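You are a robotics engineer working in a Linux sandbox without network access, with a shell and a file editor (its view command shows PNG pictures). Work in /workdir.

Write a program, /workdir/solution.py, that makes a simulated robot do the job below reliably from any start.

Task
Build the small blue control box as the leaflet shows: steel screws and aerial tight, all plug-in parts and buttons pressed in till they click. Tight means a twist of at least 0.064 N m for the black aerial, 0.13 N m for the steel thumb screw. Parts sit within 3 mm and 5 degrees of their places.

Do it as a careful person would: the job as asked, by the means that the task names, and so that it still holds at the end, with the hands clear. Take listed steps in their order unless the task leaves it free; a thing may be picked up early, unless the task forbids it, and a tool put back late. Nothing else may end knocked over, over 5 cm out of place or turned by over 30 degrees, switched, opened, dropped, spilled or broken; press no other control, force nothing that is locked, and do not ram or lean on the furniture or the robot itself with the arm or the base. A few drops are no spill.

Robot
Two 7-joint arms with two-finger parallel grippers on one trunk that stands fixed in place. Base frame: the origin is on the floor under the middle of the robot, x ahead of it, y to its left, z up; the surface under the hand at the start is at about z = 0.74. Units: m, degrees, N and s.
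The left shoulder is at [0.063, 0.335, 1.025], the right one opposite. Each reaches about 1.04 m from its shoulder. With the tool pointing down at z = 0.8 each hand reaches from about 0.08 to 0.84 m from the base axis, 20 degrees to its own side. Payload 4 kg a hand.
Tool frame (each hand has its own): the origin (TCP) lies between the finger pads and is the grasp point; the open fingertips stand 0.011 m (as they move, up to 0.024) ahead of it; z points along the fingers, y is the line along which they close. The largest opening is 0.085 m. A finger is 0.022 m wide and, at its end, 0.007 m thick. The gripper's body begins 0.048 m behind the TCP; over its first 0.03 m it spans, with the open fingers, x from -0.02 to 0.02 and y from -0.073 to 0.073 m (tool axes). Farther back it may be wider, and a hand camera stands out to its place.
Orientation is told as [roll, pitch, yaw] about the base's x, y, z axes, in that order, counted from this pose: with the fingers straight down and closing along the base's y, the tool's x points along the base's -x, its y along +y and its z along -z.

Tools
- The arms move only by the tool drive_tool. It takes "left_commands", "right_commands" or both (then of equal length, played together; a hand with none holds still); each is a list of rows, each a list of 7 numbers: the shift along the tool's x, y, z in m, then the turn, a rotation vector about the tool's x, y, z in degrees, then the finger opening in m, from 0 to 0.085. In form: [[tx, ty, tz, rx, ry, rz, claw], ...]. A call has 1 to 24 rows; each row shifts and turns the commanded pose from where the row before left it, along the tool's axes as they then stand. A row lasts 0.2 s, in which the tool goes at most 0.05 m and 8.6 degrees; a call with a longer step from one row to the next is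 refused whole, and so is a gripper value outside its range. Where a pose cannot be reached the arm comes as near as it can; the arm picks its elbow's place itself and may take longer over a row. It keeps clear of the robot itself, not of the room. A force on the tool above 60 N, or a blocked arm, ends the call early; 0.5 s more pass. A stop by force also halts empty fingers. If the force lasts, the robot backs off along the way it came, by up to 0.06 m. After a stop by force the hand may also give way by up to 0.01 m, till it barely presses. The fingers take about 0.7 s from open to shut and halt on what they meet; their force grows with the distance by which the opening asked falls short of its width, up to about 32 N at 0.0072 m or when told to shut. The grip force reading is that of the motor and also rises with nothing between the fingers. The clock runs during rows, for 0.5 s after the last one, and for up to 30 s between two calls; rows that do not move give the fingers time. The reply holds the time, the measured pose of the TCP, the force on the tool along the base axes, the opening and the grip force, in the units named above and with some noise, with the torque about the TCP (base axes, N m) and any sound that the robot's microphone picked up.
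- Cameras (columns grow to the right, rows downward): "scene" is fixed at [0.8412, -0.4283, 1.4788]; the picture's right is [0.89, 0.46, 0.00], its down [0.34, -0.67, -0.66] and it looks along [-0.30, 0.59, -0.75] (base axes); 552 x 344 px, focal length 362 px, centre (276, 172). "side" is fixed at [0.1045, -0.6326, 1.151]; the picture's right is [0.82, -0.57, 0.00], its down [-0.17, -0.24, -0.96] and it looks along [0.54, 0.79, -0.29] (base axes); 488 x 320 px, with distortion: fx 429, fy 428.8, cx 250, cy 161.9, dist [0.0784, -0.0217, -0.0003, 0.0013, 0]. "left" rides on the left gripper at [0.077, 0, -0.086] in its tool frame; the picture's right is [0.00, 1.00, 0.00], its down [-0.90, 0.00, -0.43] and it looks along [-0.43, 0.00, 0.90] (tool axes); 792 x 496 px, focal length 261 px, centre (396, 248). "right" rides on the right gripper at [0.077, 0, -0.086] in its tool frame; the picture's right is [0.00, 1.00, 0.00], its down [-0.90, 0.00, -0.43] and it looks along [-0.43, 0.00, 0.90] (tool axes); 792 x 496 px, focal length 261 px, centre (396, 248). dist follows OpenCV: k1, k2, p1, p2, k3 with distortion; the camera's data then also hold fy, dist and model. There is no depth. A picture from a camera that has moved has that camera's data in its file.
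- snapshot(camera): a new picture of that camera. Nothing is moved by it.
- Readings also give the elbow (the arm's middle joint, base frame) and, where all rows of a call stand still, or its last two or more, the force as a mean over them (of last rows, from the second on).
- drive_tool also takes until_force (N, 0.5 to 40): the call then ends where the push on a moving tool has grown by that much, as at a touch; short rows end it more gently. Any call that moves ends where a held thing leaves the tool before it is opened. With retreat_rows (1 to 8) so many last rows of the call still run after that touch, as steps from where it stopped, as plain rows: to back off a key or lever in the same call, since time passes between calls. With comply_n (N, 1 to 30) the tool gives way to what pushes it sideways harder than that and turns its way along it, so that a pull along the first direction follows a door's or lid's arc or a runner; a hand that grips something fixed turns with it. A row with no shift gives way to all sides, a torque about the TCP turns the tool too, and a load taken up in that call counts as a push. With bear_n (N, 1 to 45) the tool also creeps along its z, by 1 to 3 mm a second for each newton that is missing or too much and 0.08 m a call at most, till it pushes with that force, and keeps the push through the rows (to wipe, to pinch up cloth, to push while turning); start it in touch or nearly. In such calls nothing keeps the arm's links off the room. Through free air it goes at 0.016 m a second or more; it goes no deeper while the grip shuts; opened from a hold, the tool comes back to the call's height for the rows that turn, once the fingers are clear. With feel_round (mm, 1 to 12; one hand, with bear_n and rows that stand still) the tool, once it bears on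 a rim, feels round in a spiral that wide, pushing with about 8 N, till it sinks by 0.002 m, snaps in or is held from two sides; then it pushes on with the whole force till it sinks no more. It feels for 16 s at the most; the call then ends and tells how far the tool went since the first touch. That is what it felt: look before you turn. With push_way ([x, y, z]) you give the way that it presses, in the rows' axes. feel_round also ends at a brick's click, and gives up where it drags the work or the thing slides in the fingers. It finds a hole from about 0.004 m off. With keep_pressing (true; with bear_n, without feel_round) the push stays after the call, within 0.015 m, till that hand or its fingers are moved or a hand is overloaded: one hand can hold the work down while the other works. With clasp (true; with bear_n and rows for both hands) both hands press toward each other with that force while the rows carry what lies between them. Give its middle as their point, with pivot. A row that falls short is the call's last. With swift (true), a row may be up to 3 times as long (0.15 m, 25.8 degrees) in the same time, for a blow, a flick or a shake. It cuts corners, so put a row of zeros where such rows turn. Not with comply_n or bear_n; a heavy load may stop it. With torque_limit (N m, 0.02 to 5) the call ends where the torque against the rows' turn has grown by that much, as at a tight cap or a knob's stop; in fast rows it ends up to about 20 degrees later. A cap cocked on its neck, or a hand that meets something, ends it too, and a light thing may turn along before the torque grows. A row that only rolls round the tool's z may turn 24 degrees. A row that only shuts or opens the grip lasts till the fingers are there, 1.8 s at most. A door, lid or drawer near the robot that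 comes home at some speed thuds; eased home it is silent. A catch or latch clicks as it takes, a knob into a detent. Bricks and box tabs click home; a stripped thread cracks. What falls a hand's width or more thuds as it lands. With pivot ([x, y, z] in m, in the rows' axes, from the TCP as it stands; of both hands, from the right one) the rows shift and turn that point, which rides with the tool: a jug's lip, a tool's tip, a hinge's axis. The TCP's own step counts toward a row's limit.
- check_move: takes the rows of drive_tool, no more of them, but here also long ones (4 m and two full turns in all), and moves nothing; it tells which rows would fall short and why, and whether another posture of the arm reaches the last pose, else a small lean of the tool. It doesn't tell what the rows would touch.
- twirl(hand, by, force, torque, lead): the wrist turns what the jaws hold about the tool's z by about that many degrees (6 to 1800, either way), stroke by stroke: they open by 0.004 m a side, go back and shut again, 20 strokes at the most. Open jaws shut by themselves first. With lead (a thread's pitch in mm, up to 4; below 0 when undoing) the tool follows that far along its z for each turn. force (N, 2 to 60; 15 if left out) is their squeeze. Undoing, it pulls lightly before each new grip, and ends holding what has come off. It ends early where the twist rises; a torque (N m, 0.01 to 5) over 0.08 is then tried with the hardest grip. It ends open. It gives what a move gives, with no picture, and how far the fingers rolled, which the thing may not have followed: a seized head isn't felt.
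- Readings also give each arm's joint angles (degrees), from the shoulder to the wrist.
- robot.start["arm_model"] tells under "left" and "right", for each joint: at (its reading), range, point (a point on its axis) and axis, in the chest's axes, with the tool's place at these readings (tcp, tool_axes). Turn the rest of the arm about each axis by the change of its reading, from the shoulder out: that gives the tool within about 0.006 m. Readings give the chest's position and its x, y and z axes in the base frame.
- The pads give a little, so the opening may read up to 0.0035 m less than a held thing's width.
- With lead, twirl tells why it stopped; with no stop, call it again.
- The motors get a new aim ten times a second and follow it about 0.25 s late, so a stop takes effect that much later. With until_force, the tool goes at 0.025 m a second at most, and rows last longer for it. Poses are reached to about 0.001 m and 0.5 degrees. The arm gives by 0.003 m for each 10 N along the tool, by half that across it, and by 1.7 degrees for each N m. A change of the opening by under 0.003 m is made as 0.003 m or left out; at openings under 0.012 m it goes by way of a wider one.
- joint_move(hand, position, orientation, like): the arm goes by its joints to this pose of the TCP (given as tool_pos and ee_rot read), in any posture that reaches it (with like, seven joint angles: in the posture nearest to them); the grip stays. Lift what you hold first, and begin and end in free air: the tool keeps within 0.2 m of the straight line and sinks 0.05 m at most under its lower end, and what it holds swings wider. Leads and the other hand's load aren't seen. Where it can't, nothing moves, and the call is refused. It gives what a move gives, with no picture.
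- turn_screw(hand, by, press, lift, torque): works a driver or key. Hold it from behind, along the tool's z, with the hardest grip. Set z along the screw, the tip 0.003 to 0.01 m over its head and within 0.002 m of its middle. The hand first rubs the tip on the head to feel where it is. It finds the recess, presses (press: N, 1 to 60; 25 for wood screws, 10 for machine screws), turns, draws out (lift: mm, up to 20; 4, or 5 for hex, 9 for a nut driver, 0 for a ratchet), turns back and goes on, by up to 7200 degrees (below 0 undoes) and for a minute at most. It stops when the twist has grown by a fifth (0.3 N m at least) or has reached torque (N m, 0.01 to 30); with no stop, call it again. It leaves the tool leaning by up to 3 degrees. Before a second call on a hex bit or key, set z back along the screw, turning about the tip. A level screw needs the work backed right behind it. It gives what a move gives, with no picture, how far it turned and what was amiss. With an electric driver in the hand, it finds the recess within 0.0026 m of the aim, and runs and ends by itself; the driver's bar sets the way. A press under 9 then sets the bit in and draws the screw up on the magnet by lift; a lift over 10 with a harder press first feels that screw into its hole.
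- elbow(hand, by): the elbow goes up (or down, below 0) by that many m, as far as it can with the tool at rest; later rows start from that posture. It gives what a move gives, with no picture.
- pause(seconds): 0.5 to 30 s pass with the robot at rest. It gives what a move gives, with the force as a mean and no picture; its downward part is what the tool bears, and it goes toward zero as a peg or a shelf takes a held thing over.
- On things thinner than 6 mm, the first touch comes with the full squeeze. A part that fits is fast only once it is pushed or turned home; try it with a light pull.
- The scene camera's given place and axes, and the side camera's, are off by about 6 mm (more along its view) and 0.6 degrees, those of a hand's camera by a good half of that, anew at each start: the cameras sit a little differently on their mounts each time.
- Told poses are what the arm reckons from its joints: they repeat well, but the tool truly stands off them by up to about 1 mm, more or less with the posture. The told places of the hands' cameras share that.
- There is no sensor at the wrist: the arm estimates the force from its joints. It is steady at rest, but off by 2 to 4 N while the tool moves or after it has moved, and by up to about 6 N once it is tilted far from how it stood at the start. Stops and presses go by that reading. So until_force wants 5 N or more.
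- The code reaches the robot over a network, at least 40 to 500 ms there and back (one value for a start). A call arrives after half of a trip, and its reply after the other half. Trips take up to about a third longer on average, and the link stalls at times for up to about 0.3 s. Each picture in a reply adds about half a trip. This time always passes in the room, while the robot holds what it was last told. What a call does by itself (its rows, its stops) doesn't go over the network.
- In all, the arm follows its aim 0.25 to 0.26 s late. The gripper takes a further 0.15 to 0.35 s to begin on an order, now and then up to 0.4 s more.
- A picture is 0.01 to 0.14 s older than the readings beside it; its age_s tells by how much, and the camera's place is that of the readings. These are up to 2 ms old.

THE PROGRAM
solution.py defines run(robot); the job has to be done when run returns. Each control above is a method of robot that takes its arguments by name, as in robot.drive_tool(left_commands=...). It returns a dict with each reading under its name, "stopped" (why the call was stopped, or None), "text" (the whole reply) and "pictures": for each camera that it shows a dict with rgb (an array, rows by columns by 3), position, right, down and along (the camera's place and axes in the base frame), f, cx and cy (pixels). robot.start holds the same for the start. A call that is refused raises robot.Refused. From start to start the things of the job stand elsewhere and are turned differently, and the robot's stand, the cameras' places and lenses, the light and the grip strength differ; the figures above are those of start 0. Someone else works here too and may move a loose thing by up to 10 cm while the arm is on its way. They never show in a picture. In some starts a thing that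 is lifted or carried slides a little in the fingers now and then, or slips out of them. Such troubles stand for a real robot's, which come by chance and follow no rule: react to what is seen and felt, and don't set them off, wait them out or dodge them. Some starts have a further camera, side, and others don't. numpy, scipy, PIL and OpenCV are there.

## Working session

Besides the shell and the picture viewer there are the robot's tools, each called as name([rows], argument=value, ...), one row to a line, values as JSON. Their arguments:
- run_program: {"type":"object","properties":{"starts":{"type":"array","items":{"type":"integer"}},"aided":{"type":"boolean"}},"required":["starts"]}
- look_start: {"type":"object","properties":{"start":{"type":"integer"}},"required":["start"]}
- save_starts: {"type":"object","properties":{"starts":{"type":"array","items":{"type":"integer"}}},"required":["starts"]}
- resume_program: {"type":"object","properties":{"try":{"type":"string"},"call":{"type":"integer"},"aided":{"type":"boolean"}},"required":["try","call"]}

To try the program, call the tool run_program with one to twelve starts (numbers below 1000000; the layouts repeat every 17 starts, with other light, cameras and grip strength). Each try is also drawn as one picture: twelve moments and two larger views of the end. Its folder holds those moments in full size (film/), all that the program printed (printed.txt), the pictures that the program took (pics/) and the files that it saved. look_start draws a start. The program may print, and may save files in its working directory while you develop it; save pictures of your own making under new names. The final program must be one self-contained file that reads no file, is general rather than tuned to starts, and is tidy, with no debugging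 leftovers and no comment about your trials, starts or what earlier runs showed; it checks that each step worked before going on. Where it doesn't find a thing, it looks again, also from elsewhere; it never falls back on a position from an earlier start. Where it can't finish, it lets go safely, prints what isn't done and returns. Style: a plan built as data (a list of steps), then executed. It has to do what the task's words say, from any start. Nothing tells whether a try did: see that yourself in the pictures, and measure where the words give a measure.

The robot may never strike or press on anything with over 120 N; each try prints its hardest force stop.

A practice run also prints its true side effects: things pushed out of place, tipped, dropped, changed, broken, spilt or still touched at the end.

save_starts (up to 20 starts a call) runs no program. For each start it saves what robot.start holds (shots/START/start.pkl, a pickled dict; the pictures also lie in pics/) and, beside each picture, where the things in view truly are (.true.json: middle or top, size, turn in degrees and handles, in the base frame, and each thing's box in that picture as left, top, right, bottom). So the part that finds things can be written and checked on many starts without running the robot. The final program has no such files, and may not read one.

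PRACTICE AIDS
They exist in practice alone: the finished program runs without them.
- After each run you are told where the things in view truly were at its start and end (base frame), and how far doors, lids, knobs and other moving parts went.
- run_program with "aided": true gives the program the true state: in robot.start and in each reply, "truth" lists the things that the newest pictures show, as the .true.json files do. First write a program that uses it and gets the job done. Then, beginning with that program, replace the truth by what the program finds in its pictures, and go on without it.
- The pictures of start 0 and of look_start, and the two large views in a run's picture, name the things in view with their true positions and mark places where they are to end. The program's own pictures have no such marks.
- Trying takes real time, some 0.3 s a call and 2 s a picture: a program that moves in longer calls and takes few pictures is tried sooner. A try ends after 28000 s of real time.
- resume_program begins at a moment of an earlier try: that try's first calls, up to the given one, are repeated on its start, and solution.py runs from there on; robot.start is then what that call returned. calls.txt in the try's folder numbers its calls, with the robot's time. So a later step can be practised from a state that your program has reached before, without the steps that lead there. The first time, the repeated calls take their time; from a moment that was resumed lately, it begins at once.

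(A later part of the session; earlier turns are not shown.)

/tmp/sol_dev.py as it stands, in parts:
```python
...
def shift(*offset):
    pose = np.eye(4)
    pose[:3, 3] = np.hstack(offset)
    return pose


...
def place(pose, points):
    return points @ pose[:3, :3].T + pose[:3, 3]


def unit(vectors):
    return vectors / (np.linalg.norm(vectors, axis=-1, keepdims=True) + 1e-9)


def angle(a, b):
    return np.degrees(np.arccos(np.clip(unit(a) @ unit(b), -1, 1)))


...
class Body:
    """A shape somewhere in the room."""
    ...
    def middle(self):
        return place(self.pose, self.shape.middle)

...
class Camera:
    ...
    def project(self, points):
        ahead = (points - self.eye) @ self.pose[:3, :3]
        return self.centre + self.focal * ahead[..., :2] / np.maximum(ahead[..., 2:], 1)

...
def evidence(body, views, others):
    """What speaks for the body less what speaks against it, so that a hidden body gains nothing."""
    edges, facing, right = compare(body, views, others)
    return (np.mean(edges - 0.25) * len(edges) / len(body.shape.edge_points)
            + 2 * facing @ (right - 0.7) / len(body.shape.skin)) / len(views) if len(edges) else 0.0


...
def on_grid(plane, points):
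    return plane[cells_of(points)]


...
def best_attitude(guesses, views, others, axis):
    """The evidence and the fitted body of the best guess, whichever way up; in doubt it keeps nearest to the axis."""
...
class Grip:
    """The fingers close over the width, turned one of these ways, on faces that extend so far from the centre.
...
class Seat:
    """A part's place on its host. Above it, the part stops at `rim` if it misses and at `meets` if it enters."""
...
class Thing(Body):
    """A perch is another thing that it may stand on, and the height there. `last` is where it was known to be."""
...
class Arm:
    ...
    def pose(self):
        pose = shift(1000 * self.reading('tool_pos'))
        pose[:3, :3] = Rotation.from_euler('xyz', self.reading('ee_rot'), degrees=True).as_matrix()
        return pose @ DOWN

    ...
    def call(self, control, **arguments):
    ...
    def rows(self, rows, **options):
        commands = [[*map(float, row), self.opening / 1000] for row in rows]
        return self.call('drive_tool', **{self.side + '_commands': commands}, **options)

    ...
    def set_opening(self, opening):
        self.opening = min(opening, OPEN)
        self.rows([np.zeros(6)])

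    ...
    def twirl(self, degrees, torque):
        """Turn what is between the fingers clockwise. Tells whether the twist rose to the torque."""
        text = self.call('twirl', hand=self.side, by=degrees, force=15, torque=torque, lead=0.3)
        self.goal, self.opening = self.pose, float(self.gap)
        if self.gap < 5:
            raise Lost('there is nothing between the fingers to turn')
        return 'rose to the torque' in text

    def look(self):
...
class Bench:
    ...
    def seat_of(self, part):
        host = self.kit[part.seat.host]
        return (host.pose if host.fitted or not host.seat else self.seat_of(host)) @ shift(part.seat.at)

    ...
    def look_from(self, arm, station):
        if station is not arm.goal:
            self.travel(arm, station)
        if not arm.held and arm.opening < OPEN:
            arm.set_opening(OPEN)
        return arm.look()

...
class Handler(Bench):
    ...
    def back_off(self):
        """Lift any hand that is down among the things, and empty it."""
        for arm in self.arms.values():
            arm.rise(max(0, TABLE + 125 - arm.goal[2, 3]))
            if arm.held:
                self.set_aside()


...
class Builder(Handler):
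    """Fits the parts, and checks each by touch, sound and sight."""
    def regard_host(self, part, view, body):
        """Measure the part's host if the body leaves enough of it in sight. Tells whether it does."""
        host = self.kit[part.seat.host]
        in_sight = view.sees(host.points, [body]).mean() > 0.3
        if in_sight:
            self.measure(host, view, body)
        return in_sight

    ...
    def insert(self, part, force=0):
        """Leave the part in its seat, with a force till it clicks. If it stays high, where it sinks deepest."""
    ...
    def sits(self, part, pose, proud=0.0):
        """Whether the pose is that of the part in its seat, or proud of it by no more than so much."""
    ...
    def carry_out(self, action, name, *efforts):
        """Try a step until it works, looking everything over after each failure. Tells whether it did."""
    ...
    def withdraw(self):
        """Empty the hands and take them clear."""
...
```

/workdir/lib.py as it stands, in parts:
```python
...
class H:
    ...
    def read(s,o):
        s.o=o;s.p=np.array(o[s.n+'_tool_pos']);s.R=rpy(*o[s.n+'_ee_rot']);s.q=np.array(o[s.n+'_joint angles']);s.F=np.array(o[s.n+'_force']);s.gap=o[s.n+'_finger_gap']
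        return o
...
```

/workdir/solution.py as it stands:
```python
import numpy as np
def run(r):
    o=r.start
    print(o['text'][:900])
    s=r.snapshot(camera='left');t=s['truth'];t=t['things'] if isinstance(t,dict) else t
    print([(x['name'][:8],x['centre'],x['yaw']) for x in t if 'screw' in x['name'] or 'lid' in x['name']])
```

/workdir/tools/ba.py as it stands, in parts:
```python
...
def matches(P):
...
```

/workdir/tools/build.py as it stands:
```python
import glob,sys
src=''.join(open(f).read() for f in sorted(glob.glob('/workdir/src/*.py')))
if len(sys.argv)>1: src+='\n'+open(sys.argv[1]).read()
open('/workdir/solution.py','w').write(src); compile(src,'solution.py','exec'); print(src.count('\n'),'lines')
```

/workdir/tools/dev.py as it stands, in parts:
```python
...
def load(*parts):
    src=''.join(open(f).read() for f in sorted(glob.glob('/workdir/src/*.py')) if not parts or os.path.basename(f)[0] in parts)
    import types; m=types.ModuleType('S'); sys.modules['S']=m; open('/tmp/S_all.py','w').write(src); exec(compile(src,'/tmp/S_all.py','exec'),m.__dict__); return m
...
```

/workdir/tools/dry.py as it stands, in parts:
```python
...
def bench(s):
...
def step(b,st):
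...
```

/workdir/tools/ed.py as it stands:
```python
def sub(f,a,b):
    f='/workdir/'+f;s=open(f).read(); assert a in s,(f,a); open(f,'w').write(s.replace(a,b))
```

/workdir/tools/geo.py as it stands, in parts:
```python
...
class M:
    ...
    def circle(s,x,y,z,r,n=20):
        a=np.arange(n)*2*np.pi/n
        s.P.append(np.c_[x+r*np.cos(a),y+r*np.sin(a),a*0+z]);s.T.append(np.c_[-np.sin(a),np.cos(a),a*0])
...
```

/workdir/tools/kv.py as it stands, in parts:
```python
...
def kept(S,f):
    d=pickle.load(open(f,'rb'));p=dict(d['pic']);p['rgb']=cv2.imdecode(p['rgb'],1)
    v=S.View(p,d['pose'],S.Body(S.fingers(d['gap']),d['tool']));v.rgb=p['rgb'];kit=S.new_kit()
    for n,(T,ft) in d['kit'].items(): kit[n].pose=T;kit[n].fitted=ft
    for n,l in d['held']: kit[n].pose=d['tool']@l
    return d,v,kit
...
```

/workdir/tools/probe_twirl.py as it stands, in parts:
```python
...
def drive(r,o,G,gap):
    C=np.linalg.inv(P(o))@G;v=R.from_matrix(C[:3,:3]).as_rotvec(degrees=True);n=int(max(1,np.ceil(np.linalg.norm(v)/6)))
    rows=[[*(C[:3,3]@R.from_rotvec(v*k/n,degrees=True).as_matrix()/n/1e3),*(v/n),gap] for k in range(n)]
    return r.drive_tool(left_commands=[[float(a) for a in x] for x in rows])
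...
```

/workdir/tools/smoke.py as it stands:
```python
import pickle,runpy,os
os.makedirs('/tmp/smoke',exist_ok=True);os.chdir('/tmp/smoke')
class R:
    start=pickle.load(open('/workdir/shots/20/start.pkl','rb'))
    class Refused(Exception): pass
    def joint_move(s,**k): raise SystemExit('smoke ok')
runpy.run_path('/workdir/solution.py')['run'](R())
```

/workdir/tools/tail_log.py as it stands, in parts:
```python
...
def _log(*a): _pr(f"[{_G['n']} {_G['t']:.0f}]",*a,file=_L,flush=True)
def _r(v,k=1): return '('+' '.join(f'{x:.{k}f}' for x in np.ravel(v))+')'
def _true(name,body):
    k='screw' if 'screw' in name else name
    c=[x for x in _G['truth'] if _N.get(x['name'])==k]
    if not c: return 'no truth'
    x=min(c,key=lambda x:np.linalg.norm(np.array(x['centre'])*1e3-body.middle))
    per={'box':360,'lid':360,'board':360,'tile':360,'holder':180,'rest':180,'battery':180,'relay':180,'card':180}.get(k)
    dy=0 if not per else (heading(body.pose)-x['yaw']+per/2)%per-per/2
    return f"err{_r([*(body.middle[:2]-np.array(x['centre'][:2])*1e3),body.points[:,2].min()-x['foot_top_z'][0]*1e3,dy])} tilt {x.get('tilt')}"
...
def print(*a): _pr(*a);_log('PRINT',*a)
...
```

```bash
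cd /workdir; cp /tmp/sol_dev.py solution.py; cat tools/kv.py tools/dv.py; cat tools/hunt1.py; ls runs/030_start28/ | grep ring | tr '\n' ' '
```

```text
"""kept views: python3 tools/kv.py out zoom size file:thing ..."""
import sys; sys.path.insert(0,'/workdir/tools')
from dv import *
def kept(S,f):
    d=pickle.load(open(f,'rb'));p=dict(d['pic']);p['rgb']=cv2.imdecode(p['rgb'],1)
    v=S.View(p,d['pose'],S.Body(S.fingers(d['gap']),d['tool']));v.rgb=p['rgb'];kit=S.new_kit()
    for n,(T,ft) in d['kit'].items(): kit[n].pose=T;kit[n].fitted=ft
    for n,l in d['held']: kit[n].pose=d['tool']@l
    return d,v,kit
if __name__=='__main__':
    S=load();ims=[]
    for a in sys.argv[4:]:
        f,n=a.split(':');d,v,kit=kept(S,glob.glob(f'/workdir/runs/{f}*.pkl')[0]);t=[x for k,x in kit.items() if k.startswith(n)][0]
        oth=[x for x in kit.values() if x is not t and x.pose is not None];b=S.fit(t,[v],oth,S.LEVEL,(9,6,4,2.5,2,1.5))
        e=v.edges(b,oth,2);c=v.colours(b,oth)
        print(a,'%.2f edges %.2f colours %.2f'%(S.likeness(b,[v],oth),(e[3]*np.exp(-(e[2]/1.1)**2)).mean(),c[0]@c[1]/c[0].sum()),b.middle-t.middle)
        ims.append(draw(S,v,b,oth,zoom=float(sys.argv[2]),size=int(sys.argv[3])))
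    k=max(1,1500//int(sys.argv[3]));ims+=[ims[0]*0]*(-len(ims)%k if len(ims)>k else 0)
    cv2.imwrite(f'/workdir/view/{sys.argv[1]}.png',np.vstack([np.hstack(ims[i:i+k]) for i in range(0,len(ims),k)]))
import sys; sys.path.insert(0,'/workdir/tools')
from dev import *
import cv2
def shapes(S): return dict(box=S.BOX,board=S.BOARD,lid=S.LID,relay=S.RELAY,card=S.CARD,battery=S.BATTERY,screw=S.SCREW,tile=S.TILE,green=S.button('green'),white=S.button('white'),black=S.button('black'),mushroom=S.MUSHROOM,aerial=S.AERIAL,rest=S.REST,holder=S.HOLDER)
def told(S,p):
    C=np.eye(4);C[:3,:3]=S.Rotation.from_matrix(np.array([p['right'],p['down'],p['along']]).T).as_matrix();C[:3,3]=np.array(p['position'])*1e3;return C
def views(S,s):
    d=pickle.load(open(f'/workdir/data/s{s}.pkl','rb'));st=pickle.load(open(f'/workdir/shots/{s}/start.pkl','rb'))
    cal={h:S.calibrate(st['pictures'][h]) for h in('left','right')};V=[]
    for p in d['views']:
        T=told(S,p)@S.inverse(S.MOUNT);T[:3,3]=np.array(p['tool'])*1e3
        V.append(S.View(p,T@cal[p['side']],S.Body(S.fingers(85),T)));V[-1].rgb=p['rgb']
    return d,V,cal
def draw(S,v,body,others=(),zoom=3,size=240):
    pts=v.edges(body,others,2)[0];c=v.project(body.middle)
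    A=np.array([[zoom,0,size/2-c[0]*zoom],[0,zoom,size/2-c[1]*zoom]]);im=cv2.warpAffine(np.ascontiguousarray((255*np.clip(v.image,0,1)**.8).astype(np.uint8)[:,:,::-1]),A,(size,size),flags=cv2.INTER_CUBIC)
    for u in v.project(pts)@A[:,:2].T+A[:,2]: cv2.circle(im,(int(u[0]*8),int(u[1]*8)),7,(0,0,255),-1,cv2.LINE_AA,3)
    return im
import sys; sys.path.insert(0,'/workdir/tools')
from kv import *
import rings as Rg
S=Rg.S_=load();rows=[];DONE={}
for (r,n),fs in Rg.rings(sys.argv[1]).items():
    if len(sys.argv)>2 and not any(a in n for a in sys.argv[2:]): continue
    t0=time.time();K=[kept(S,f) for f in fs];V=[k[1] for k in K];c0=Rg.centre(V);x=Rg.truth_of([k[0] for k in K],n,c0);c=np.array(x['centre'])*1e3
    kit=K[0][2];p=kit[n];oth=[t for t in kit.values() if t.pose is not None and t is not p]+DONE.setdefault(r,[])
    P={v:v.strange(oth) for v in V};t1=time.time()
    sp=S.sightings(p.shape,P,np.linalg.norm(S.GRID[...,:2]-c0[:2],axis=-1)<70,~pickle.load(open(f'runs/{r}/bench1.pkl','rb'))[0]['beyond']);t2=time.time()
    res=[]
    for s in sp[:3]:
        B=S.tumble(p.shape,s,P);res.append(S.best_attitude(B,V,oth,S.Z))
    if not res: print(r,n,'nothing');continue
    sc,b=max(res,key=lambda a:a[0])
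    print(r[-2:],n,len(V),[f'{a:.2f}' for a,_ in res],'err',(b.middle-c).round(1),'tilt %.0f'%S.angle(b.pose[:3,2],S.Z),x['tilt'],'like %.2f'%S.likeness(b,V,oth),'flip %.3f'%(sc-S.evidence(S.fit(S.Body(b.shape,b.pose@S.shift(b.shape.middle)@S.turn(S.X,180)@S.shift(-b.shape.middle)),V,oth,S.LOOSE),V,oth)),'%.1f %.1f %.1f'%(t1-t0,t2-t1,time.time()-t2),flush=True)
    if np.linalg.norm(b.middle-c)<5: DONE[r].append(b)
    pickle.dump((b.pose,{n:(t.pose,t.fitted) for n,t in kit.items()}),open(f'data/drop_{r[-2:]}_{n}.pkl','wb'))
    z=2.6*18/max(18,p.shape.size);ims=[draw(S,v,b,oth,z,160) for v in V];rows.append(np.hstack(ims+[ims[0]*0]*(4-len(ims))))
rows+=[rows[0]*0]*(len(rows)%2)
cv2.imwrite('/workdir/view/a.png',np.vstack([np.hstack(rows[i:i+2]) for i in range(0,len(rows),2)]))
v097_ring.pkl v100_ring.pkl v103_ring.pkl v106_ring.pkl v203_ring.pkl v206_ring.pkl v209_ring.pkl v212_ring.pkl v313_ring.pkl v316_ring.pkl v319_ring.pkl v322_ring.pkl v588_ring.pkl v591_ring.pkl v594_ring.pkl v597_ring.pkl v601_ring.pkl v606_ring.pkl v610_ring.pkl v615_ring.pkl v618_ring.pkl v623_ring.pkl v626_ring.pkl v629_ring.pkl v632_ring.pkl v637_ring.pkl v681_ring.pkl v686_ring.pkl v689_ring.pkl v694_ring.pkl v697_ring.pkl v702_ring.pkl v705_ring.pkl v710_ring.pkl v754_ring.pkl v759_ring.pkl v762_ring.pkl v767_ring.pkl v770_ring.pkl v773_ring.pkl v776_ring.pkl v779_ring.pkl v823_ring.pkl v826_ring.pkl v829_ring.pkl v832_ring.pkl v876_ring.pkl v879_ring.pkl v882_ring.pkl v885_ring.pkl v929_ring.pkl v932_ring.pkl v935_ring.pkl v938_ring.pkl v982_ring.pkl v985_ring.pkl v988_ring.pkl v991_ring.pkl 
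```

```bash
cd /workdir; cat > tools/show_ring.py <<'EOF'
"""show_ring.py out run zoom size x,y,z n1 n2 ... [; x,y,z n...]"""
import sys; sys.path.insert(0,'/workdir/tools')
from kv import *
S=load();rows=[];row=None
for a in sys.argv[5:]:
    if ',' in a: c=np.array(eval(a),float);row=[];rows.append(row);continue
    d,v,kit=kept(S,glob.glob(f'/workdir/runs/{sys.argv[2]}/v{int(a):03d}*.pkl')[0]);z=float(sys.argv[3]);size=int(sys.argv[4]);p=v.project(c)
    A=np.array([[z,0,size/2-p[0]*z],[0,z,size/2-p[1]*z]]);im=cv2.warpAffine(np.ascontiguousarray(v.rgb[:,:,::-1]),A,(size,size),flags=cv2.INTER_CUBIC);cv2.circle(im,(size//2,size//2),2,(0,0,255),-1);row.append(im)
n=max(map(len,rows));cv2.imwrite(f'/workdir/view/{sys.argv[1]}.png',np.vstack([np.hstack(r+[r[0]*0]*(n-len(r))) for r in rows]))
EOF
python3 tools/show_ring.py a 030_start28 1.2 280 816,188,755 681 686 689 694 535,201,752 823 826 829 832
```

```text
(no output)
```

View /workdir/view/a.png

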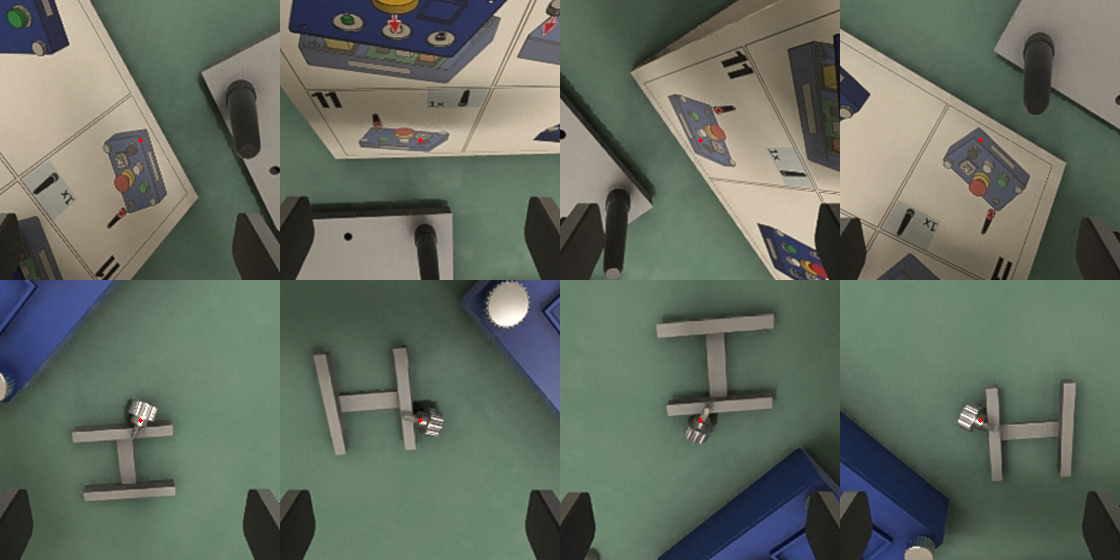

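```bash
cd /workdir; for d in runs/02[3-8]_* runs/030_*; do [ -f $d/log.txt ] && awk -v d=$d '/ take /{t=$0} /left the tool|TROUBLE.*slipped|TROUBLE.*slid far/{ if($0~/TROUBLE/){print d, substr(t,1,80), "=>", substr($0,1,70); w=1}} /  near /{ if(w){print "      ", substr($0,1,140); w=0}}' $d/log.txt; done; cat tools/tail_drop.py | head -40
```

```text
runs/023_start21 [202 356]  take lid right w 38 lean 15 at (774 -75 756) cost 9.9 => [212 381] TROUBLE in travel the lid slipped out of the fingers score 0
runs/023_start21 [202 356]  take lid right w 38 lean 15 at (774 -75 756) cost 9.9 => [212 381] TROUBLE in insert the lid slipped out of the fingers score 0
runs/023_start21 [253 434]  take lid left w 38 lean 15 at (699 -5 756) cost 5.7 => [404 712] TROUBLE in travel the lid slipped out of the fingers score 0
runs/023_start26 [64 121]  take relay left w 22 lean 0 at (463 181 753) cost 3.6 => [74 144] TROUBLE in travel the relay slipped out of the fingers score 
runs/023_start26 [64 121]  take relay left w 22 lean 0 at (463 181 753) cost 3.6 => [74 144] TROUBLE in insert the relay slipped out of the fingers score 
runs/025_start26 [190 319] TROUBLE in take the lid slipped out of the fingers score 0.77 => [190 319] TROUBLE in take the lid slipped out of the fingers score 0.7
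runs/025_start26 [190 319] TROUBLE in take the lid slipped out of the fingers score 0.77 => [190 319] TROUBLE in insert the lid slipped out of the fingers score 0
runs/028_start21 [52 100] TROUBLE in take the box slipped out of the fingers score 0.78 => [52 100] TROUBLE in take the box slipped out of the fingers score 0.78
       [106 208]   near (738 147 785) 0.55 ('(711 147 762)', 'tilt 0', 'err(-0.1 0.1 0.0 -0.5) tilt 0')
runs/028_start21 [117 253] TROUBLE in take the box slipped out of the fingers score 0.79 => [117 253] TROUBLE in take the box slipped out of the fingers score 0.7
       [171 362]   near (711 147 785) 0.54 ('(684 149 762)', 'tilt 0', 'err(-0.5 0.1 0.0 0.1) tilt 0')
runs/028_start21 [348 695] TROUBLE in take the lid slipped out of the fingers score 0.70 => [348 695] TROUBLE in take the lid slipped out of the fingers score 0.7
       [402 790]   near (775 -75 785) 0.42 ('(776 -75 756)', 'tilt 0', 'err(-0.2 -0.8 0.0 0.1) tilt 0')
runs/028_start22 [52 100] TROUBLE in take the box slipped out of the fingers score 0.80 => [52 100] TROUBLE in take the box slipped out of the fingers score 0.80
       [106 209]   near (676 20 785) 0.58 ('(673 18 762)', 'tilt 0', 'err(0.4 0.4 0.0 -0.1) tilt 0')
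runs/028_start22 [199 393]  take battery left w 50.0 lean 0 at (572 151 754) cost 9.3 => [212 415] TROUBLE in travel the battery slipped out of the fingers sco
       [266 520]   near (506 139 785) 0.58 ('(516 139 754)', 'tilt 0', 'err(0.8 0.1 0.0 -0.6) tilt 0')
runs/028_start22 [289 569]  take lid right w 38 lean 0 at (645 -191 756) cost 4.5 => [302 594] TROUBLE in travel the lid slipped out of the fingers score 0
       [356 688]   near (645 -190 785) 0.50 ('(644 -191 756)', 'tilt 0', 'err(-0.1 -0.7 0.0 0.1) tilt 0')
runs/028_start22 [740 1844]  take mushroom right w 38 lean 10 at (787 -62 752) cost 5.0 => [753 1874] TROUBLE in travel the mushroom slipped out of the fingers s
       [808 1973]   near (602 73 785) 0.55 ('(561 93 756)', 'tilt 180', 'err(-0.2 0.3 4.0 0.0) tilt 180')
runs/030_start28 [52 96] TROUBLE in take the board slipped out of the fingers score 0.72 => [52 96] TROUBLE in take the board slipped out of the fingers score 0.7
       [106 194]   near (547 230 750) 0.50 ('(541 232 762)', 'tilt 0', 'err(0.1 -0.1 0.6 0.4) tilt 0')
runs/030_start28 [268 496] TROUBLE in take the battery slipped out of the fingers score 0.89 => [268 496] TROUBLE in take the battery slipped out of the fingers score
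       [322 595]   near (451 199 754) 0.57 ('(456 196 754)', 'tilt 0', 'err(0.1 0.3 0.0 -0.3) tilt 0')
def _ring(b,name,at,tag):
    arm=b.move.arm;arm.look()
    k='screw' if 'screw' in name else name
    c=[x for x in _G['truth'] if _N.get(x['name'])==k]
    spot=min([np.array(x['centre'])*1e3 for x in c],key=lambda p:np.linalg.norm(p-at)) if c else np.r_[at[:2],760]
    vs=b.views_round(spot+np.random.normal(0,8,3)*[1,1,0])
    for v in vs: _keep(v,b,'ring_'+tag+'_'+name.replace(' ','-'))
    c=[x for v in vs for x in v.truth if _N.get(x['name'])==k]
    x=min(c,key=lambda x:np.linalg.norm(np.array(x['centre'])*1e3-spot)) if c else None
    _log('DROP',name,'from',_r(at,0),len(vs),'views',x and (x['centre'],x['tilt']))
    if x: b.room.clutter=np.vstack([b.room.clutter,np.array(x['centre'])*1e3+np.array(list(product((-12,0,12),repeat=3)))])
def _drop(b,p,tag):
    arm=b.move.arm;at=place(arm.goal@arm.load,p.shape.middle);arm.held=None;p.pose=None;arm.set_opening(arm.width+12);arm.call('pause',seconds=1.5);arm.rise(20);_ring(b,p.name,at,tag)
def _exp(robot):
    b=Builder(robot);b.survey();rng=np.random.default_rng(int(robot.start['left_tool_pos'][0]*1e4));mode=int(robot.start['left_tool_pos'][0]*1e4)%1
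    MODE={(0.488, 0.241, 1.067): 'B', (0.532, 0.47, 1.012): 'C', (0.491, 0.39, 1.039): 'A', (0.443, 0.315, 1.04): 'B', (0.485, 0.398, 1.079): 'C', (0.516, 0.348, 1.058): 'A', (0.507, 0.369, 1.033): 'C', (0.402, 0.223, 1.093): 'A'}.get(tuple(round(float(x),3) for x in robot.start['left_tool_pos']),'A');_log('MODE',MODE)
    b.in_doubt=False
    inner=['relay','card','battery'];outer=['first screw','second screw','tile','green button','white button','black button','mushroom','aerial']
    done={'A':[],'B':PLAN[:2],'C':PLAN[:1]+PLAN[5:6]}[MODE]
    for st in done: b.carry_out(*st)
    for n in {'A':inner+outer+['board'],'B':inner+outer[:1]+['lid'],'C':inner+outer}[MODE]:
        p=b.kit[n]
        try:
            if p.pose is None: continue
            m=Planner(b,p).picks(p.pose,True)
            if not m: continue
            over=MODE!='A' and not (MODE=='C' and n in inner) and n!='first screw'
            m=Planner(b,p).to_seat(p.pose) if over else m[0]
            b.take(m);arm=m.arm
            _keep(arm.look(),b,'held_'+n.replace(' ','-'))
            if over: b.travel(arm,shift(*rng.normal(0,12,2),0)@raised(m.target@m.grasp,HOVER))
            else:
                arm.rise(15);arm.drive(arm.goal@turn(Y,rng.choice([-35,25,-25])))
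            _drop(b,p,MODE)
        except Trouble as e: _log('TROUBLE',n,e);b.back_off()
    b.back_off();b.survey()
def run(robot):
    try: _exp(_R(robot))
    except Exception: _log(traceback.format_exc());raise
    finally: _log('END')
```

```bash
cd /workdir; cat tools/ed.py; cat tools/dry2.py; python3 - <<'EOF'
import sys; sys.path.insert(0,'tools')
from ed import sub
sub('p_job','''        arm, start, part.pose = self.move.arm, part.pose @ self.move.grasp, self.seat_of(part)
        start[2, 3] = (part.pose @ self.move.grasp)[2, 3] + 1.5

        def stroke(degrees, torque):
            arm.drive(start, pace=3)
            return arm.twirl(degrees, torque)
''','''        arm, start, part.pose = self.move.arm, part.pose @ self.move.grasp, self.seat_of(part)
        start[2, 3] = (part.pose @ self.move.grasp)[2, 3] + 1.5

        def stroke(degrees, torque):
            arm.drive(start, pace=3)
            tight_now = arm.twirl(degrees, torque)
            self.regard_host(part, arm.look(), part)
            part.pose = self.seat_of(part)
            start[:2, 3] = part.pose[:2, 3]
            return tight_now
''')
sub('g_parts','''    for name, (x, y) in zip(('first screw', 'second screw'), CORNERS):
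        kit[name] = Thing(SCREW, grips=[Grip((0, 0, 19.5), 5.5 * Z, 2.5, 18)], seat=Seat('lid', (x, y, 0), 10, 4.5))
''','''    # The screws look alike. The second is sought first, so that a first one in its hole is not taken for its twin.
    for name, (x, y) in zip(('second screw', 'first screw'), CORNERS[::-1]):
        grips = [Grip((0, 0, 19.5), 5.5 * Z, 2.5, 18), end_to_end(SCREW)]
        kit[name] = Thing(SCREW, grips=grips, seat=Seat('lid', (x, y, 0), 10, 4.5))
''')
sub('g_parts','''def new_kit():''','''def end_to_end(shape):
    return Grip(shape.middle, (1, 1, 0), 5, shape.high[2], ENDWISE)


def new_kit():''')
sub('g_parts','''grips=[Grip((0, 0, 10), 8 * Z, 2, 15)], seat=Seat('lid', (-60, 36, 13), 7, 3),
                        perch''','''grips=[Grip((0, 0, 10), 8 * Z, 2, 15), end_to_end(AERIAL)],
                        seat=Seat('lid', (-60, 36, 13), 7, 3), perch''')
sub('m_bench','''                matches.append(max([(evidence(body, views, others) - 0.15 * ~on_grid(self.room.ours, spot), body.middle)
                                    for body in bodies], key=first))
''','''                matches.append(max([(evidence(body, views, others) - self.room.doubt(body), body.middle)
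                                    for body in bodies], key=first))
''')
sub('m_bench','''        return max([best_attitude(bodies, views, others, before.pose[:3, 2]) for bodies in guesses], key=first)
''','''        matches = [best_attitude(bodies, views, others, before.pose[:3, 2]) for bodies in guesses]
        return max([(score - self.room.doubt(body), body) for score, body in matches], key=first)
''')
sub('f_room','''    def gap_to(self, points):''','''    def doubt(self, body):
        """What speaks against a match that lies beyond the tape, or in a leaflet, where it would be a drawing."""
        return 0.5 if self.gap_to(body.middle[None]) < -2 else 0.1 * ~on_grid(self.ours, body.middle)

    def gap_to(self, points):''')
EOF
```

```text
def sub(f,a,b):
    f='/workdir/'+f;s=open(f).read(); assert a in s,(f,a); open(f,'w').write(s.replace(a,b))
import sys; sys.path.insert(0,'/workdir/tools')
from dry import *
X,Y,Z,turn=S.X,S.Y,S.Z,S.turn
ST={'relay':[(X,90),(Y,90),(X,180)],'card':[(X,90),(Y,90),(X,180)],'battery':[(X,90),(Y,90),(X,180)],'first screw':[(X,63),(X,90),(X,180)],'tile':[(X,90),(X,180)],'green button':[(X,90),(X,180)],'mushroom':[(X,62),(X,180)],'aerial':[(X,91)]}
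s=int(sys.argv[1]);rng=np.random.default_rng(s);b=bench(s)
for st in S.PLAN:
    p=b.kit[st[1]];src=p.pose
    for ax,a in ST.get(p.name,[]):
        if len(sys.argv)>2 and p.name[:4] not in sys.argv[2:]: continue
        cloud=b.cloud(p)
        while 1:
            u=rng.random();xy=u*src[:2,3]+(1-u)*b.seat_of(p)[:2,3]+rng.normal(0,20,2)
            p.pose=S.shift(xy,0)@turn(Z,rng.uniform(0,360))@S.lying(p,turn(ax,a))
            if p.gap_to(cloud).min()>3 and not S.on_grid(S.footprint(b.standing(p)),p.middle) and b.room.gap_to(p.points).min()>3: break
        b.log=[];t0=time.time();gap=p.gap_to(cloud).min();step(b,st);p.fitted=False
        print(s,p.name,'XYZ'[ax.argmax()],a,xy.round(),'gap %.0f'%gap,' '.join(b.log),f'{time.time()-t0:.0f}s',flush=True)
    p.pose=src;step(b,st)Traceback (most recent call last):
  File "<stdin>", line 3, in <module>
  File "/workdir/tools/ed.py", line 2, in sub
    f='/workdir/'+f;s=open(f).read(); assert a in s,(f,a); open(f,'w').write(s.replace(a,b))
                      ~~~~^^^
FileNotFoundError: [Errno 2] No such file or directory: '/workdir/p_job'
```

```bash
cd /workdir; cat > tools/ed.py <<'EOF'
import os
def sub(f,a,b):
    f='/workdir/'+f if os.path.exists('/workdir/'+f) else f'/workdir/src/{f}.py'
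    s=open(f).read(); assert s.count(a)==1,(f,s.count(a),a); open(f,'w').write(s.replace(a,b))
EOF
python3 - <<'EOF'
import sys; sys.path.insert(0,'tools')
from ed import sub
sub('p_job','''            arm.drive(start, pace=3)
            return arm.twirl(degrees, torque)
''','''            arm.drive(start, pace=3)
            stopped = arm.twirl(degrees, torque)
            self.regard_host(part, arm.look(), part)
            part.pose = self.seat_of(part)
            start[:2, 3] = part.pose[:2, 3]
            return stopped
''')
sub('g_parts','''    for name, (x, y) in zip(('first screw', 'second screw'), CORNERS):
        kit[name] = Thing(SCREW, grips=[Grip((0, 0, 19.5), 5.5 * Z, 2.5, 18)], seat=Seat('lid', (x, y, 0), 10, 4.5))
''','''    # The screws look alike. The second is sought first, so that a first one in its hole is not taken for its twin.
    for name, (x, y) in zip(('second screw', 'first screw'), CORNERS[::-1]):
        grips = [Grip((0, 0, 19.5), 5.5 * Z, 2.5, 18), end_to_end(SCREW)]
        kit[name] = Thing(SCREW, grips=grips, seat=Seat('lid', (x, y, 0), 10, 4.5))
''')
sub('g_parts','''def new_kit():''','''def end_to_end(shape):
    return Grip(shape.middle, (1, 1, 0), 5, shape.high[2], ENDWISE)


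def new_kit():''')
sub('g_parts','''grips=[Grip((0, 0, 10), 8 * Z, 2, 15)], seat=Seat('lid', (-60, 36, 13), 7, 3),
                        perch''','''grips=[Grip((0, 0, 10), 8 * Z, 2, 15), end_to_end(AERIAL)],
                        seat=Seat('lid', (-60, 36, 13), 7, 3), perch''')
sub('m_bench','''                matches.append(max([(evidence(body, views, others) - 0.15 * ~on_grid(self.room.ours, spot), body.middle)
                                    for body in bodies], key=first))
''','''                matches.append(max([(evidence(body, views, others) - self.room.doubt(body), body.middle)
                                    for body in bodies], key=first))
''')
sub('m_bench','''        return max([best_attitude(bodies, views, others, before.pose[:3, 2]) for bodies in guesses], key=first)
''','''        matches = [best_attitude(bodies, views, others, before.pose[:3, 2]) for bodies in guesses]
        return max([(score - self.room.doubt(body), body) for score, body in matches], key=first)
''')
sub('f_room','''    def gap_to(self, points):''','''    def doubt(self, body):
        """What speaks against a match that lies beyond the tape, or in a leaflet, where it would be a drawing."""
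        return 0.5 if self.gap_to(body.middle[None]) < -2 else 0.1 * ~on_grid(self.ours, body.middle)

    def gap_to(self, points):''')
sub('n_plan','''    """The same at any lean, with the deepest bite that keeps the fingertips off the ground at both end poses."""''',
'''    """The same at any lean and to either side, with the deepest bite that keeps the tips off the ground at both ends."""''')
sub('n_plan','''                for k in {np.argmin(costs + 99 * np.any(heights < margins, 1)) for margins in product((2, 7, 12, 17), repeat=2)}:
                    if bites[k] > 2.4:''','''                for k in {np.argmin(costs + 99 * (np.any(heights < margins, 1) | (tips[:, 0] * side < 7 * abs(side))))
                          for margins in product((2, 7, 12, 17), repeat=2) for side in (-1, 0, 1)}:
                    if bites[k] > 2.4:''')
EOF
python3 tools/build.py tools/tail_log.py; cat > tools/dry3.py <<'EOF'
"""plan from a kept view: dry3.py run bench_n view_n name"""
import sys; sys.path.insert(0,'/workdir/tools')
from dry import *
run,bn,vn,name=sys.argv[1:5];s=int(run.split('start')[1])
b=bench(s if os.path.exists(f'/workdir/data/bench{s}.pkl') else 17+s%17)
rd,poses=pickle.load(open(f'/workdir/runs/{run}/bench{bn}.pkl','rb'));b.room.__dict__=rd
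d=pickle.load(open(glob.glob(f'/workdir/runs/{run}/v{int(vn):03d}*')[0],'rb'))
for n,(T,ft) in d['kit'].items(): b.kit[n].pose=T;b.kit[n].fitted=ft
p=b.kit[name];b.room.clutter=b.room.clutter[np.linalg.norm(b.room.clutter-p.middle,axis=1)>(25 if len(sys.argv)>5 else 0)]
print(p.middle.round(),S.angle(p.pose[:3,2],S.Z).round(),'clutter near',(np.linalg.norm(b.room.clutter-p.middle,axis=1)<40).sum())
t0=time.time();step(b,[st for st in S.PLAN if st[1]==name][0]);print(b.log,time.time()-t0)
EOF
python3 - <<'EOF'
import pickle
for n in (823,836,872,876):
    import glob
    for f in glob.glob(f'/workdir/runs/030_start28/v{n}*'): print(f,pickle.load(open(f,'rb'))['kit']['second screw'][0] is not None)
EOF
ls runs/030_start28 | grep -E 'v8[3-7]'
```

```text
1897 lines
/workdir/runs/030_start28/v823_ring.pkl False
/workdir/runs/030_start28/v872_survey10.pkl True
/workdir/runs/030_start28/v876_ring.pkl False
v832_ring.pkl
v838_survey10.pkl
v841_survey10.pkl
v844_survey10.pkl
v847_survey10.pkl
v850_survey10.pkl
v853_survey10.pkl
v856_survey10.pkl
v859_survey10.pkl
v863_survey10.pkl
v866_survey10.pkl
v869_survey10.pkl
v872_survey10.pkl
v876_ring.pkl
v879_ring.pkl
```

```bash
cd /workdir/tools; python3 dry3.py 030_start28 10 872 'second screw' x; python3 dry2.py 19 firs aeri mush
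```

```text
[535. 200. 753.] 110.0 clutter near 0
['seco:r0/0>20c10', 'put[455.  12.]t90', 'seco:r0/40>50c20', 'turn-l'] 3.692533254623413
19 first screw X 63 [607. 400.] gap 36 firs:l0/23>40c11 turn-l 2s
19 first screw X 90 [578. 435.] gap 18 firs:l0/42>50c26 turn-l 1s
19 first screw X 180 [602. 223.] gap 12 firs:l0/40>50c18 put[458.  71.]t90 firs:l0/40>50c21 turn-l 4s
19 mushroom X 62 [509. -86.] gap 142 mush:r0/22>40c9 2s
19 mushroom X 180 [518. -59.] gap 156 mush:r0/40>50c15 put[458.  50.]t90 mush:r0/22>40c9 8s
19 aerial X 91 [681. 281.] gap 6 aeri:l1/20>20c16 put[471.  28.]t90 aeri:r0/40>50c22 turn-l 3s
```

```bash
cd /workdir; cat > tools/inject.py <<'EOF'

# ---- dev only: drops in transit
_I=dict(rng=None,done=set())
_SKIP_TURNS=True
_P={'box':0,'board':.5,'lid':.5}
_travel=Builder.travel
def _tr(s,arm,goal):
    if _I['rng'] is None: _I['rng']=np.random.default_rng(int(abs(s.arms['left'].robot.start['left_tool_pos'][0])*1e6))
    rng=_I['rng'];t=arm.held
    if t and t.name not in _I['done']:
        _I['done'].add(t.name)
        if rng.random()<_P.get(t.name,.75):
            u=rng.uniform(.05,1.0);a=arm.goal[:3,3].copy();mid=goal.copy();mid[:2,3]=a[:2]+u*(goal[:2,3]-a[:2]);way=unit((goal[:3,3]-a)*(X+Y))
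            mid=shift(-20*way)@mid
            try: _travel(s,arm,mid)
            except NoWay: return _travel(s,arm,goal)
            _log('INJECT',t.name,'u %.2f'%u,'at',_r(place(arm.goal@arm.load,t.shape.middle),0))
            step=np.r_[way@arm.goal[:3,:3]*rng.uniform(4,10)/1e3,0,0,0];w=(arm.width+5)/1e3
            arm.held=None
            arm.call('drive_tool',**{arm.side+'_commands':[[*map(float,step),w]]*4})
            arm.goal=arm.pose;arm.call('pause',seconds=0.6);arm.held=t;arm.set_opening(0)
    return _travel(s,arm,goal)
Builder.travel=_tr
if _SKIP_TURNS:
    def _si(s,part,*a):
        if not s.sits(part,part.pose,part.seat.meets): s.insert(part)
        v=s.look_from(s.move.arm,s.move.arm.goal);_log('  thread left at',_true(part.name,Body(part.shape,part.pose)))
        part.fitted=True
    PLAN=[(_si,*st[1:]) if st[0].__name__=='screw_in' else st for st in PLAN]
def _run(robot):
    b=Builder(robot)
    for st in PLAN:
        if not b.carry_out(*st):
            print('GAVE UP',st[1])
            if st[1] in('box','board','lid'): break
            try: b.back_off()
            except Trouble: pass
    b.withdraw()
EOF
cat tools/tail_log.py tools/inject.py > /tmp/tail_inj.py; python3 tools/build.py /tmp/tail_inj.py; python3 tools/smoke.py 2>&1 | tail -1
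```

```text
1935 lines
AttributeError: 'R' object has no attribute 'drive_tool'
```

run_program(starts=[17,19,23,29], aided=true)

```text
start 17: the program ran to its end; ended at 5660 s after 2769 calls; force stops 0; side effects: none; picture: runs/034_start17/film.png
truly, at the start (base frame, m): blue control box middle [0.6, 0.059, 0.762], turned -88.0 degrees; circuit board middle [0.435, 0.255, 0.75], turned 138.0 degrees; blue box lid middle [0.622, -0.136, 0.756], turned -91.0 degrees; orange relay middle [0.408, 0.013, 0.753], turned -117.0 degrees; radio card middle [0.694, 0.285, 0.759], turned -95.0 degrees; battery pack middle [0.455, 0.112, 0.754], turned -77.0 degrees; steel thumb screw middle [0.522, 0.33, 0.752], turned -149.0 degrees; steel thumb screw middle [0.633, 0.369, 0.752], turned 15.0 degrees; marker tile middle [0.737, 0.082, 0.747], turned -90.0 degrees; green run button middle [0.515, -0.066, 0.747], turned -106.0 degrees; white home button middle [0.695, -0.023, 0.747], turned -151.0 degrees; black grip button middle [0.459, 0.172, 0.747], turned -23.0 degrees; red stop mushroom middle [0.495, 0.016, 0.754], turned -73.0 degrees; black aerial middle [0.729, 0.199, 0.791], turned -95.0 degrees; board rest middle [0.53, 0.225, 0.746], turned -90.0 degrees; brass pinion middle [0.525, -0.345, 0.75], turned -90.0 degrees
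truly, at the end (base frame, m): blue control box middle [0.598, 0.061, 0.762], turned -91.0 degrees; circuit board middle [0.594, 0.045, 0.762], turned -91.0 degrees; blue box lid middle [0.599, 0.061, 0.794], turned -91.0 degrees; orange relay middle [0.586, 0.02, 0.77], turned 90.0 degrees; radio card middle [0.619, 0.049, 0.769], turned -91.0 degrees; battery pack middle [0.605, 0.113, 0.76], turned -91.0 degrees; steel thumb screw middle [0.556, 0.13, 0.795], turned 142.0 degrees; steel thumb screw middle [0.609, 0.157, 0.752], turned 29.0 degrees; marker tile middle [0.44, 0.071, 0.753], turned -120.0 degrees; green run button middle [0.571, 0.093, 0.8], turned -93.0 degrees; white home button middle [0.571, 0.049, 0.8], turned -142.0 degrees; black grip button middle [0.57, 0.005, 0.8], turned 165.0 degrees; red stop mushroom middle [0.617, 0.065, 0.816], turned -59.0 degrees; black aerial middle [0.636, 0.12, 0.832], turned 123.0 degrees; gripper motor middle [0.525, -0.42, 0.764], turned -82.0 degrees; brass pinion middle [0.525, -0.345, 0.75], turned -90.0 degrees
relay: the relay is not where it was
relay: the relay slipped out of the fingers
relay: the fingers did not close on the relay
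first screw: the first screw slipped out of the fingers
first screw: the first screw is not to be seen
first screw: the first screw is not to be seen
first screw: the first screw is not to be seen
first screw: the first screw is not to be seen
first screw: the first screw is not to be seen
first screw: the first screw is not to be seen
first screw: the first screw is not to be seen
GAVE UP first screw
second screw: the second screw slipped out of the fingers
second screw: no hand can bring the second screw to its seat
second screw: the fingers did not close on the second screw
tile: the tile slipped out of the fingers
tile: the right arm has no clear way
tile: the right arm has no clear way
tile: the right arm has no clear way
tile: the right arm has no clear way
tile: the right arm has no clear way
tile: the right arm has no clear way
tile: the right arm has no clear way
GAVE UP tile
white button: the white button slipped out of the fingers
black button: the black button slipped out of the fingers
black button: the black button is not where it was
aerial: the aerial slipped out of the fingers
aerial: the left arm has no clear way

start 19: the program ran to its end; ended at 3942 s after 1854 calls; force stops 0; side effects: none; picture: runs/034_start19/film.png
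truly, at the start (base frame, m): blue control box middle [0.674, 0.165, 0.762], turned -94.0 degrees; circuit board middle [0.513, 0.162, 0.75], turned -65.0 degrees; blue box lid middle [0.711, -0.026, 0.756], turned -80.0 degrees; orange relay middle [0.523, 0.263, 0.753], turned -112.0 degrees; radio card middle [0.733, 0.379, 0.759], turned -101.0 degrees; battery pack middle [0.794, 0.165, 0.754], turned -26.0 degrees; steel thumb screw middle [0.582, 0.471, 0.752], turned -127.0 degrees; steel thumb screw middle [0.554, 0.388, 0.752], turned -83.0 degrees; marker tile middle [0.609, -0.123, 0.747], turned -133.0 degrees; green run button middle [0.555, -0.013, 0.747], turned 30.0 degrees; white home button middle [0.786, 0.221, 0.747], turned 98.0 degrees; black grip button middle [0.767, -0.165, 0.747], turned -34.0 degrees; red stop mushroom middle [0.475, -0.127, 0.754], turned -11.0 degrees; black aerial middle [0.759, 0.29, 0.791], turned -101.0 degrees; board rest middle [0.58, 0.325, 0.746], turned -90.0 degrees; brass pinion middle [0.575, -0.245, 0.75], turned -90.0 degrees
truly, at the end (base frame, m): blue control box middle [0.675, 0.165, 0.762], turned -94.0 degrees; circuit board middle [0.67, 0.15, 0.762], turned -94.0 degrees; blue box lid middle [0.675, 0.165, 0.794], turned -94.0 degrees; orange relay middle [0.66, 0.125, 0.77], turned -94.0 degrees; battery pack middle [0.684, 0.217, 0.76], turned -93.0 degrees; steel thumb screw middle [0.714, 0.094, 0.795], turned -100.0 degrees; steel thumb screw middle [0.636, 0.237, 0.795], turned -102.0 degrees; marker tile middle [0.688, 0.127, 0.796], turned -94.0 degrees; green run button middle [0.649, 0.199, 0.8], turned 73.0 degrees; white home button middle [0.646, 0.155, 0.8], turned 98.0 degrees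; black grip button middle [0.643, 0.111, 0.8], turned 3.0 degrees; red stop mushroom middle [0.449, 0.065, 0.759], turned -141.0 degrees; black aerial middle [0.715, 0.222, 0.832], turned -105.0 degrees; marker plate middle [0.545, -0.402, 0.774], turned -90.0 degrees; marker plate holder middle [0.545, -0.402, 0.747], turned -90.0 degrees; gripper motor middle [0.575, -0.32, 0.764], turned -82.0 degrees
board: the board slipped out of the fingers
relay: the relay slipped out of the fingers
card: the card slipped out of the fingers
lid: the lid slipped out of the fingers
first screw: the first screw slipped out of the fingers
first screw: no hand can bring the first screw to its seat
first screw: no hand can bring the first screw to its seat
first screw: no hand can bring the first screw to its seat
green button: the green button slipped out of the fingers
white button: the white button slipped out of the fingers
black button: the black button slipped out of the fingers
mushroom: the mushroom slipped out of the fingers
mushroom: the right arm has no clear way
mushroom: the right arm has no clear way
mushroom: the right arm has no clear way
mushroom: the right arm has no clear way
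mushroom: the right arm has no clear way
mushroom: the right arm has no clear way
mushroom: the right arm has no clear way
GAVE UP mushroom

start 23: the program ran to its end; ended at 5936 s after 2340 calls; force stops 0; side effects: none; picture: runs/034_start23/film.png
truly, at the start (base frame, m): blue control box middle [0.402, 0.055, 0.762], turned -92.0 degrees; circuit board middle [0.465, 0.357, 0.75], turned -91.0 degrees; blue box lid middle [0.598, -0.229, 0.756], turned 1.0 degrees; orange relay middle [0.546, -0.044, 0.753], turned -79.0 degrees; radio card middle [0.673, 0.293, 0.759], turned -93.0 degrees; battery pack middle [0.591, 0.065, 0.754], turned -23.0 degrees; steel thumb screw middle [0.512, 0.155, 0.752], turned -95.0 degrees; steel thumb screw middle [0.462, 0.257, 0.752], turned 145.0 degrees; marker tile middle [0.601, 0.24, 0.747], turned 176.0 degrees; green run button middle [0.38, -0.197, 0.747], turned -139.0 degrees; white home button middle [0.441, -0.105, 0.747], turned 42.0 degrees; black grip button middle [0.575, -0.139, 0.747], turned 157.0 degrees; red stop mushroom middle [0.708, -0.039, 0.754], turned 158.0 degrees; black aerial middle [0.71, 0.208, 0.791], turned -93.0 degrees; brass pinion middle [0.525, -0.345, 0.75], turned -90.0 degrees; toothed jaw middle [0.601, -0.357, 0.773], turned -85.0 degrees
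truly, at the end (base frame, m): blue control box middle [0.404, 0.055, 0.762], turned -92.0 degrees; circuit board middle [0.399, 0.04, 0.762], turned -92.0 degrees; blue box lid middle [0.404, 0.055, 0.794], turned -92.0 degrees; orange relay middle [0.39, 0.015, 0.77], turned 88.0 degrees; radio card middle [0.424, 0.043, 0.77], turned -91.0 degrees; battery pack middle [0.411, 0.107, 0.76], turned -91.0 degrees; steel thumb screw middle [0.446, -0.015, 0.795], turned -112.0 degrees; steel thumb screw middle [0.534, 0.06, 0.747], turned 120.0 degrees; marker tile middle [0.419, 0.018, 0.796], turned -92.0 degrees; green run button middle [0.377, 0.088, 0.8], turned -152.0 degrees; white home button middle [0.376, 0.044, 0.8], turned -119.0 degrees; black grip button middle [0.374, 0.0, 0.8], turned -178.0 degrees; red stop mushroom middle [0.422, 0.059, 0.816], turned 176.0 degrees; black aerial middle [0.442, 0.114, 0.832], turned -123.0 degrees; gripper motor middle [0.525, -0.42, 0.764], turned -82.0 degrees; brass pinion middle [0.525, -0.345, 0.75], turned -90.0 degrees
board: the board slipped out of the fingers
relay: the relay slipped out of the fingers
card: the card slipped out of the fingers
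battery: the fingers did not close on the battery
lid: the lid slipped out of the fingers
second screw: the second screw slipped out of the fingers
second screw: the fingers did not close on the second screw
second screw: the second screw slipped out of the fingers
second screw: no hand can bring the second screw to its seat
second screw: no hand can bring the second screw to its seat
second screw: no hand can bring the second screw to its seat
second screw: no hand can bring the second screw to its seat
second screw: no hand can bring the second screw to its seat
GAVE UP second screw
green button: the green button slipped out of the fingers
white button: the white button slipped out of the fingers
white button: the fingers did not close on the white button
black button: the black button slipped out of the fingers
mushroom: the mushroom slipped out of the fingers
aerial: the aerial slipped out of the fingers

start 29: the program ran to its end; ended at 2354 s after 1233 calls; force stops 0; side effects: none; picture: runs/034_start29/film.png
truly, at the start (base frame, m): blue control box middle [0.636, 0.088, 0.762], turned 168.0 degrees; circuit board middle [0.546, 0.349, 0.761], turned 82.0 degrees; blue box lid middle [0.711, -0.064, 0.756], turned 173.0 degrees; orange relay middle [0.433, 0.379, 0.753], turned -124.0 degrees; radio card middle [0.756, 0.293, 0.759], turned -97.0 degrees; battery pack middle [0.692, 0.351, 0.754], turned 11.0 degrees; steel thumb screw middle [0.745, 0.481, 0.752], turned 65.0 degrees; steel thumb screw middle [0.633, 0.428, 0.752], turned 149.0 degrees; marker tile middle [0.529, -0.066, 0.747], turned 151.0 degrees; green run button middle [0.5, 0.01, 0.747], turned 114.0 degrees; white home button middle [0.719, -0.166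, 0.747], turned 99.0 degrees; black grip button middle [0.571, -0.114, 0.747], turned 74.0 degrees; red stop mushroom middle [0.585, 0.203, 0.754], turned -172.0 degrees; black aerial middle [0.788, 0.205, 0.791], turned -97.0 degrees; board rest middle [0.585, 0.332, 0.746], turned -91.0 degrees; brass pinion middle [0.575, -0.245, 0.75], turned -90.0 degrees
truly, at the end (base frame, m): blue control box middle [0.638, 0.088, 0.762], turned 168.0 degrees; circuit board middle [0.623, 0.095, 0.762], turned 168.0 degrees; blue box lid middle [0.638, 0.088, 0.794], turned 168.0 degrees; orange relay middle [0.6, 0.108, 0.77], turned 167.0 degrees; radio card middle [0.622, 0.069, 0.769], turned 168.0 degrees; battery pack middle [0.688, 0.071, 0.76], turned -12.0 degrees; steel thumb screw middle [0.561, 0.059, 0.795], turned 2.0 degrees; steel thumb screw middle [0.714, 0.117, 0.795], turned 96.0 degrees; marker tile middle [0.598, 0.08, 0.796], turned 168.0 degrees; green run button middle [0.675, 0.109, 0.8], turned -32.0 degrees; white home button middle [0.632, 0.118, 0.8], turned 138.0 degrees; black grip button middle [0.589, 0.127, 0.8], turned 92.0 degrees; red stop mushroom middle [0.638, 0.07, 0.816], turned 40.0 degrees; black aerial middle [0.689, 0.041, 0.832], turned -97.0 degrees; marker plate middle [0.545, -0.402, 0.774], turned -90.0 degrees; marker plate holder middle [0.545, -0.402, 0.747], turned -90.0 degrees
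board: the board slipped out of the fingers
relay: the relay slipped out of the fingers
battery: the battery slipped out of the fingers
lid: the lid slipped out of the fingers
first screw: the first screw slipped out of the fingers
second screw: the second screw slipped out of the fingers
tile: the tile slipped out of the fingers
green button: the green button slipped out of the fingers
white button: the white button slipped out of the fingers
mushroom: the mushroom slipped out of the fingers
aerial: the aerial slipped out of the fingers
```

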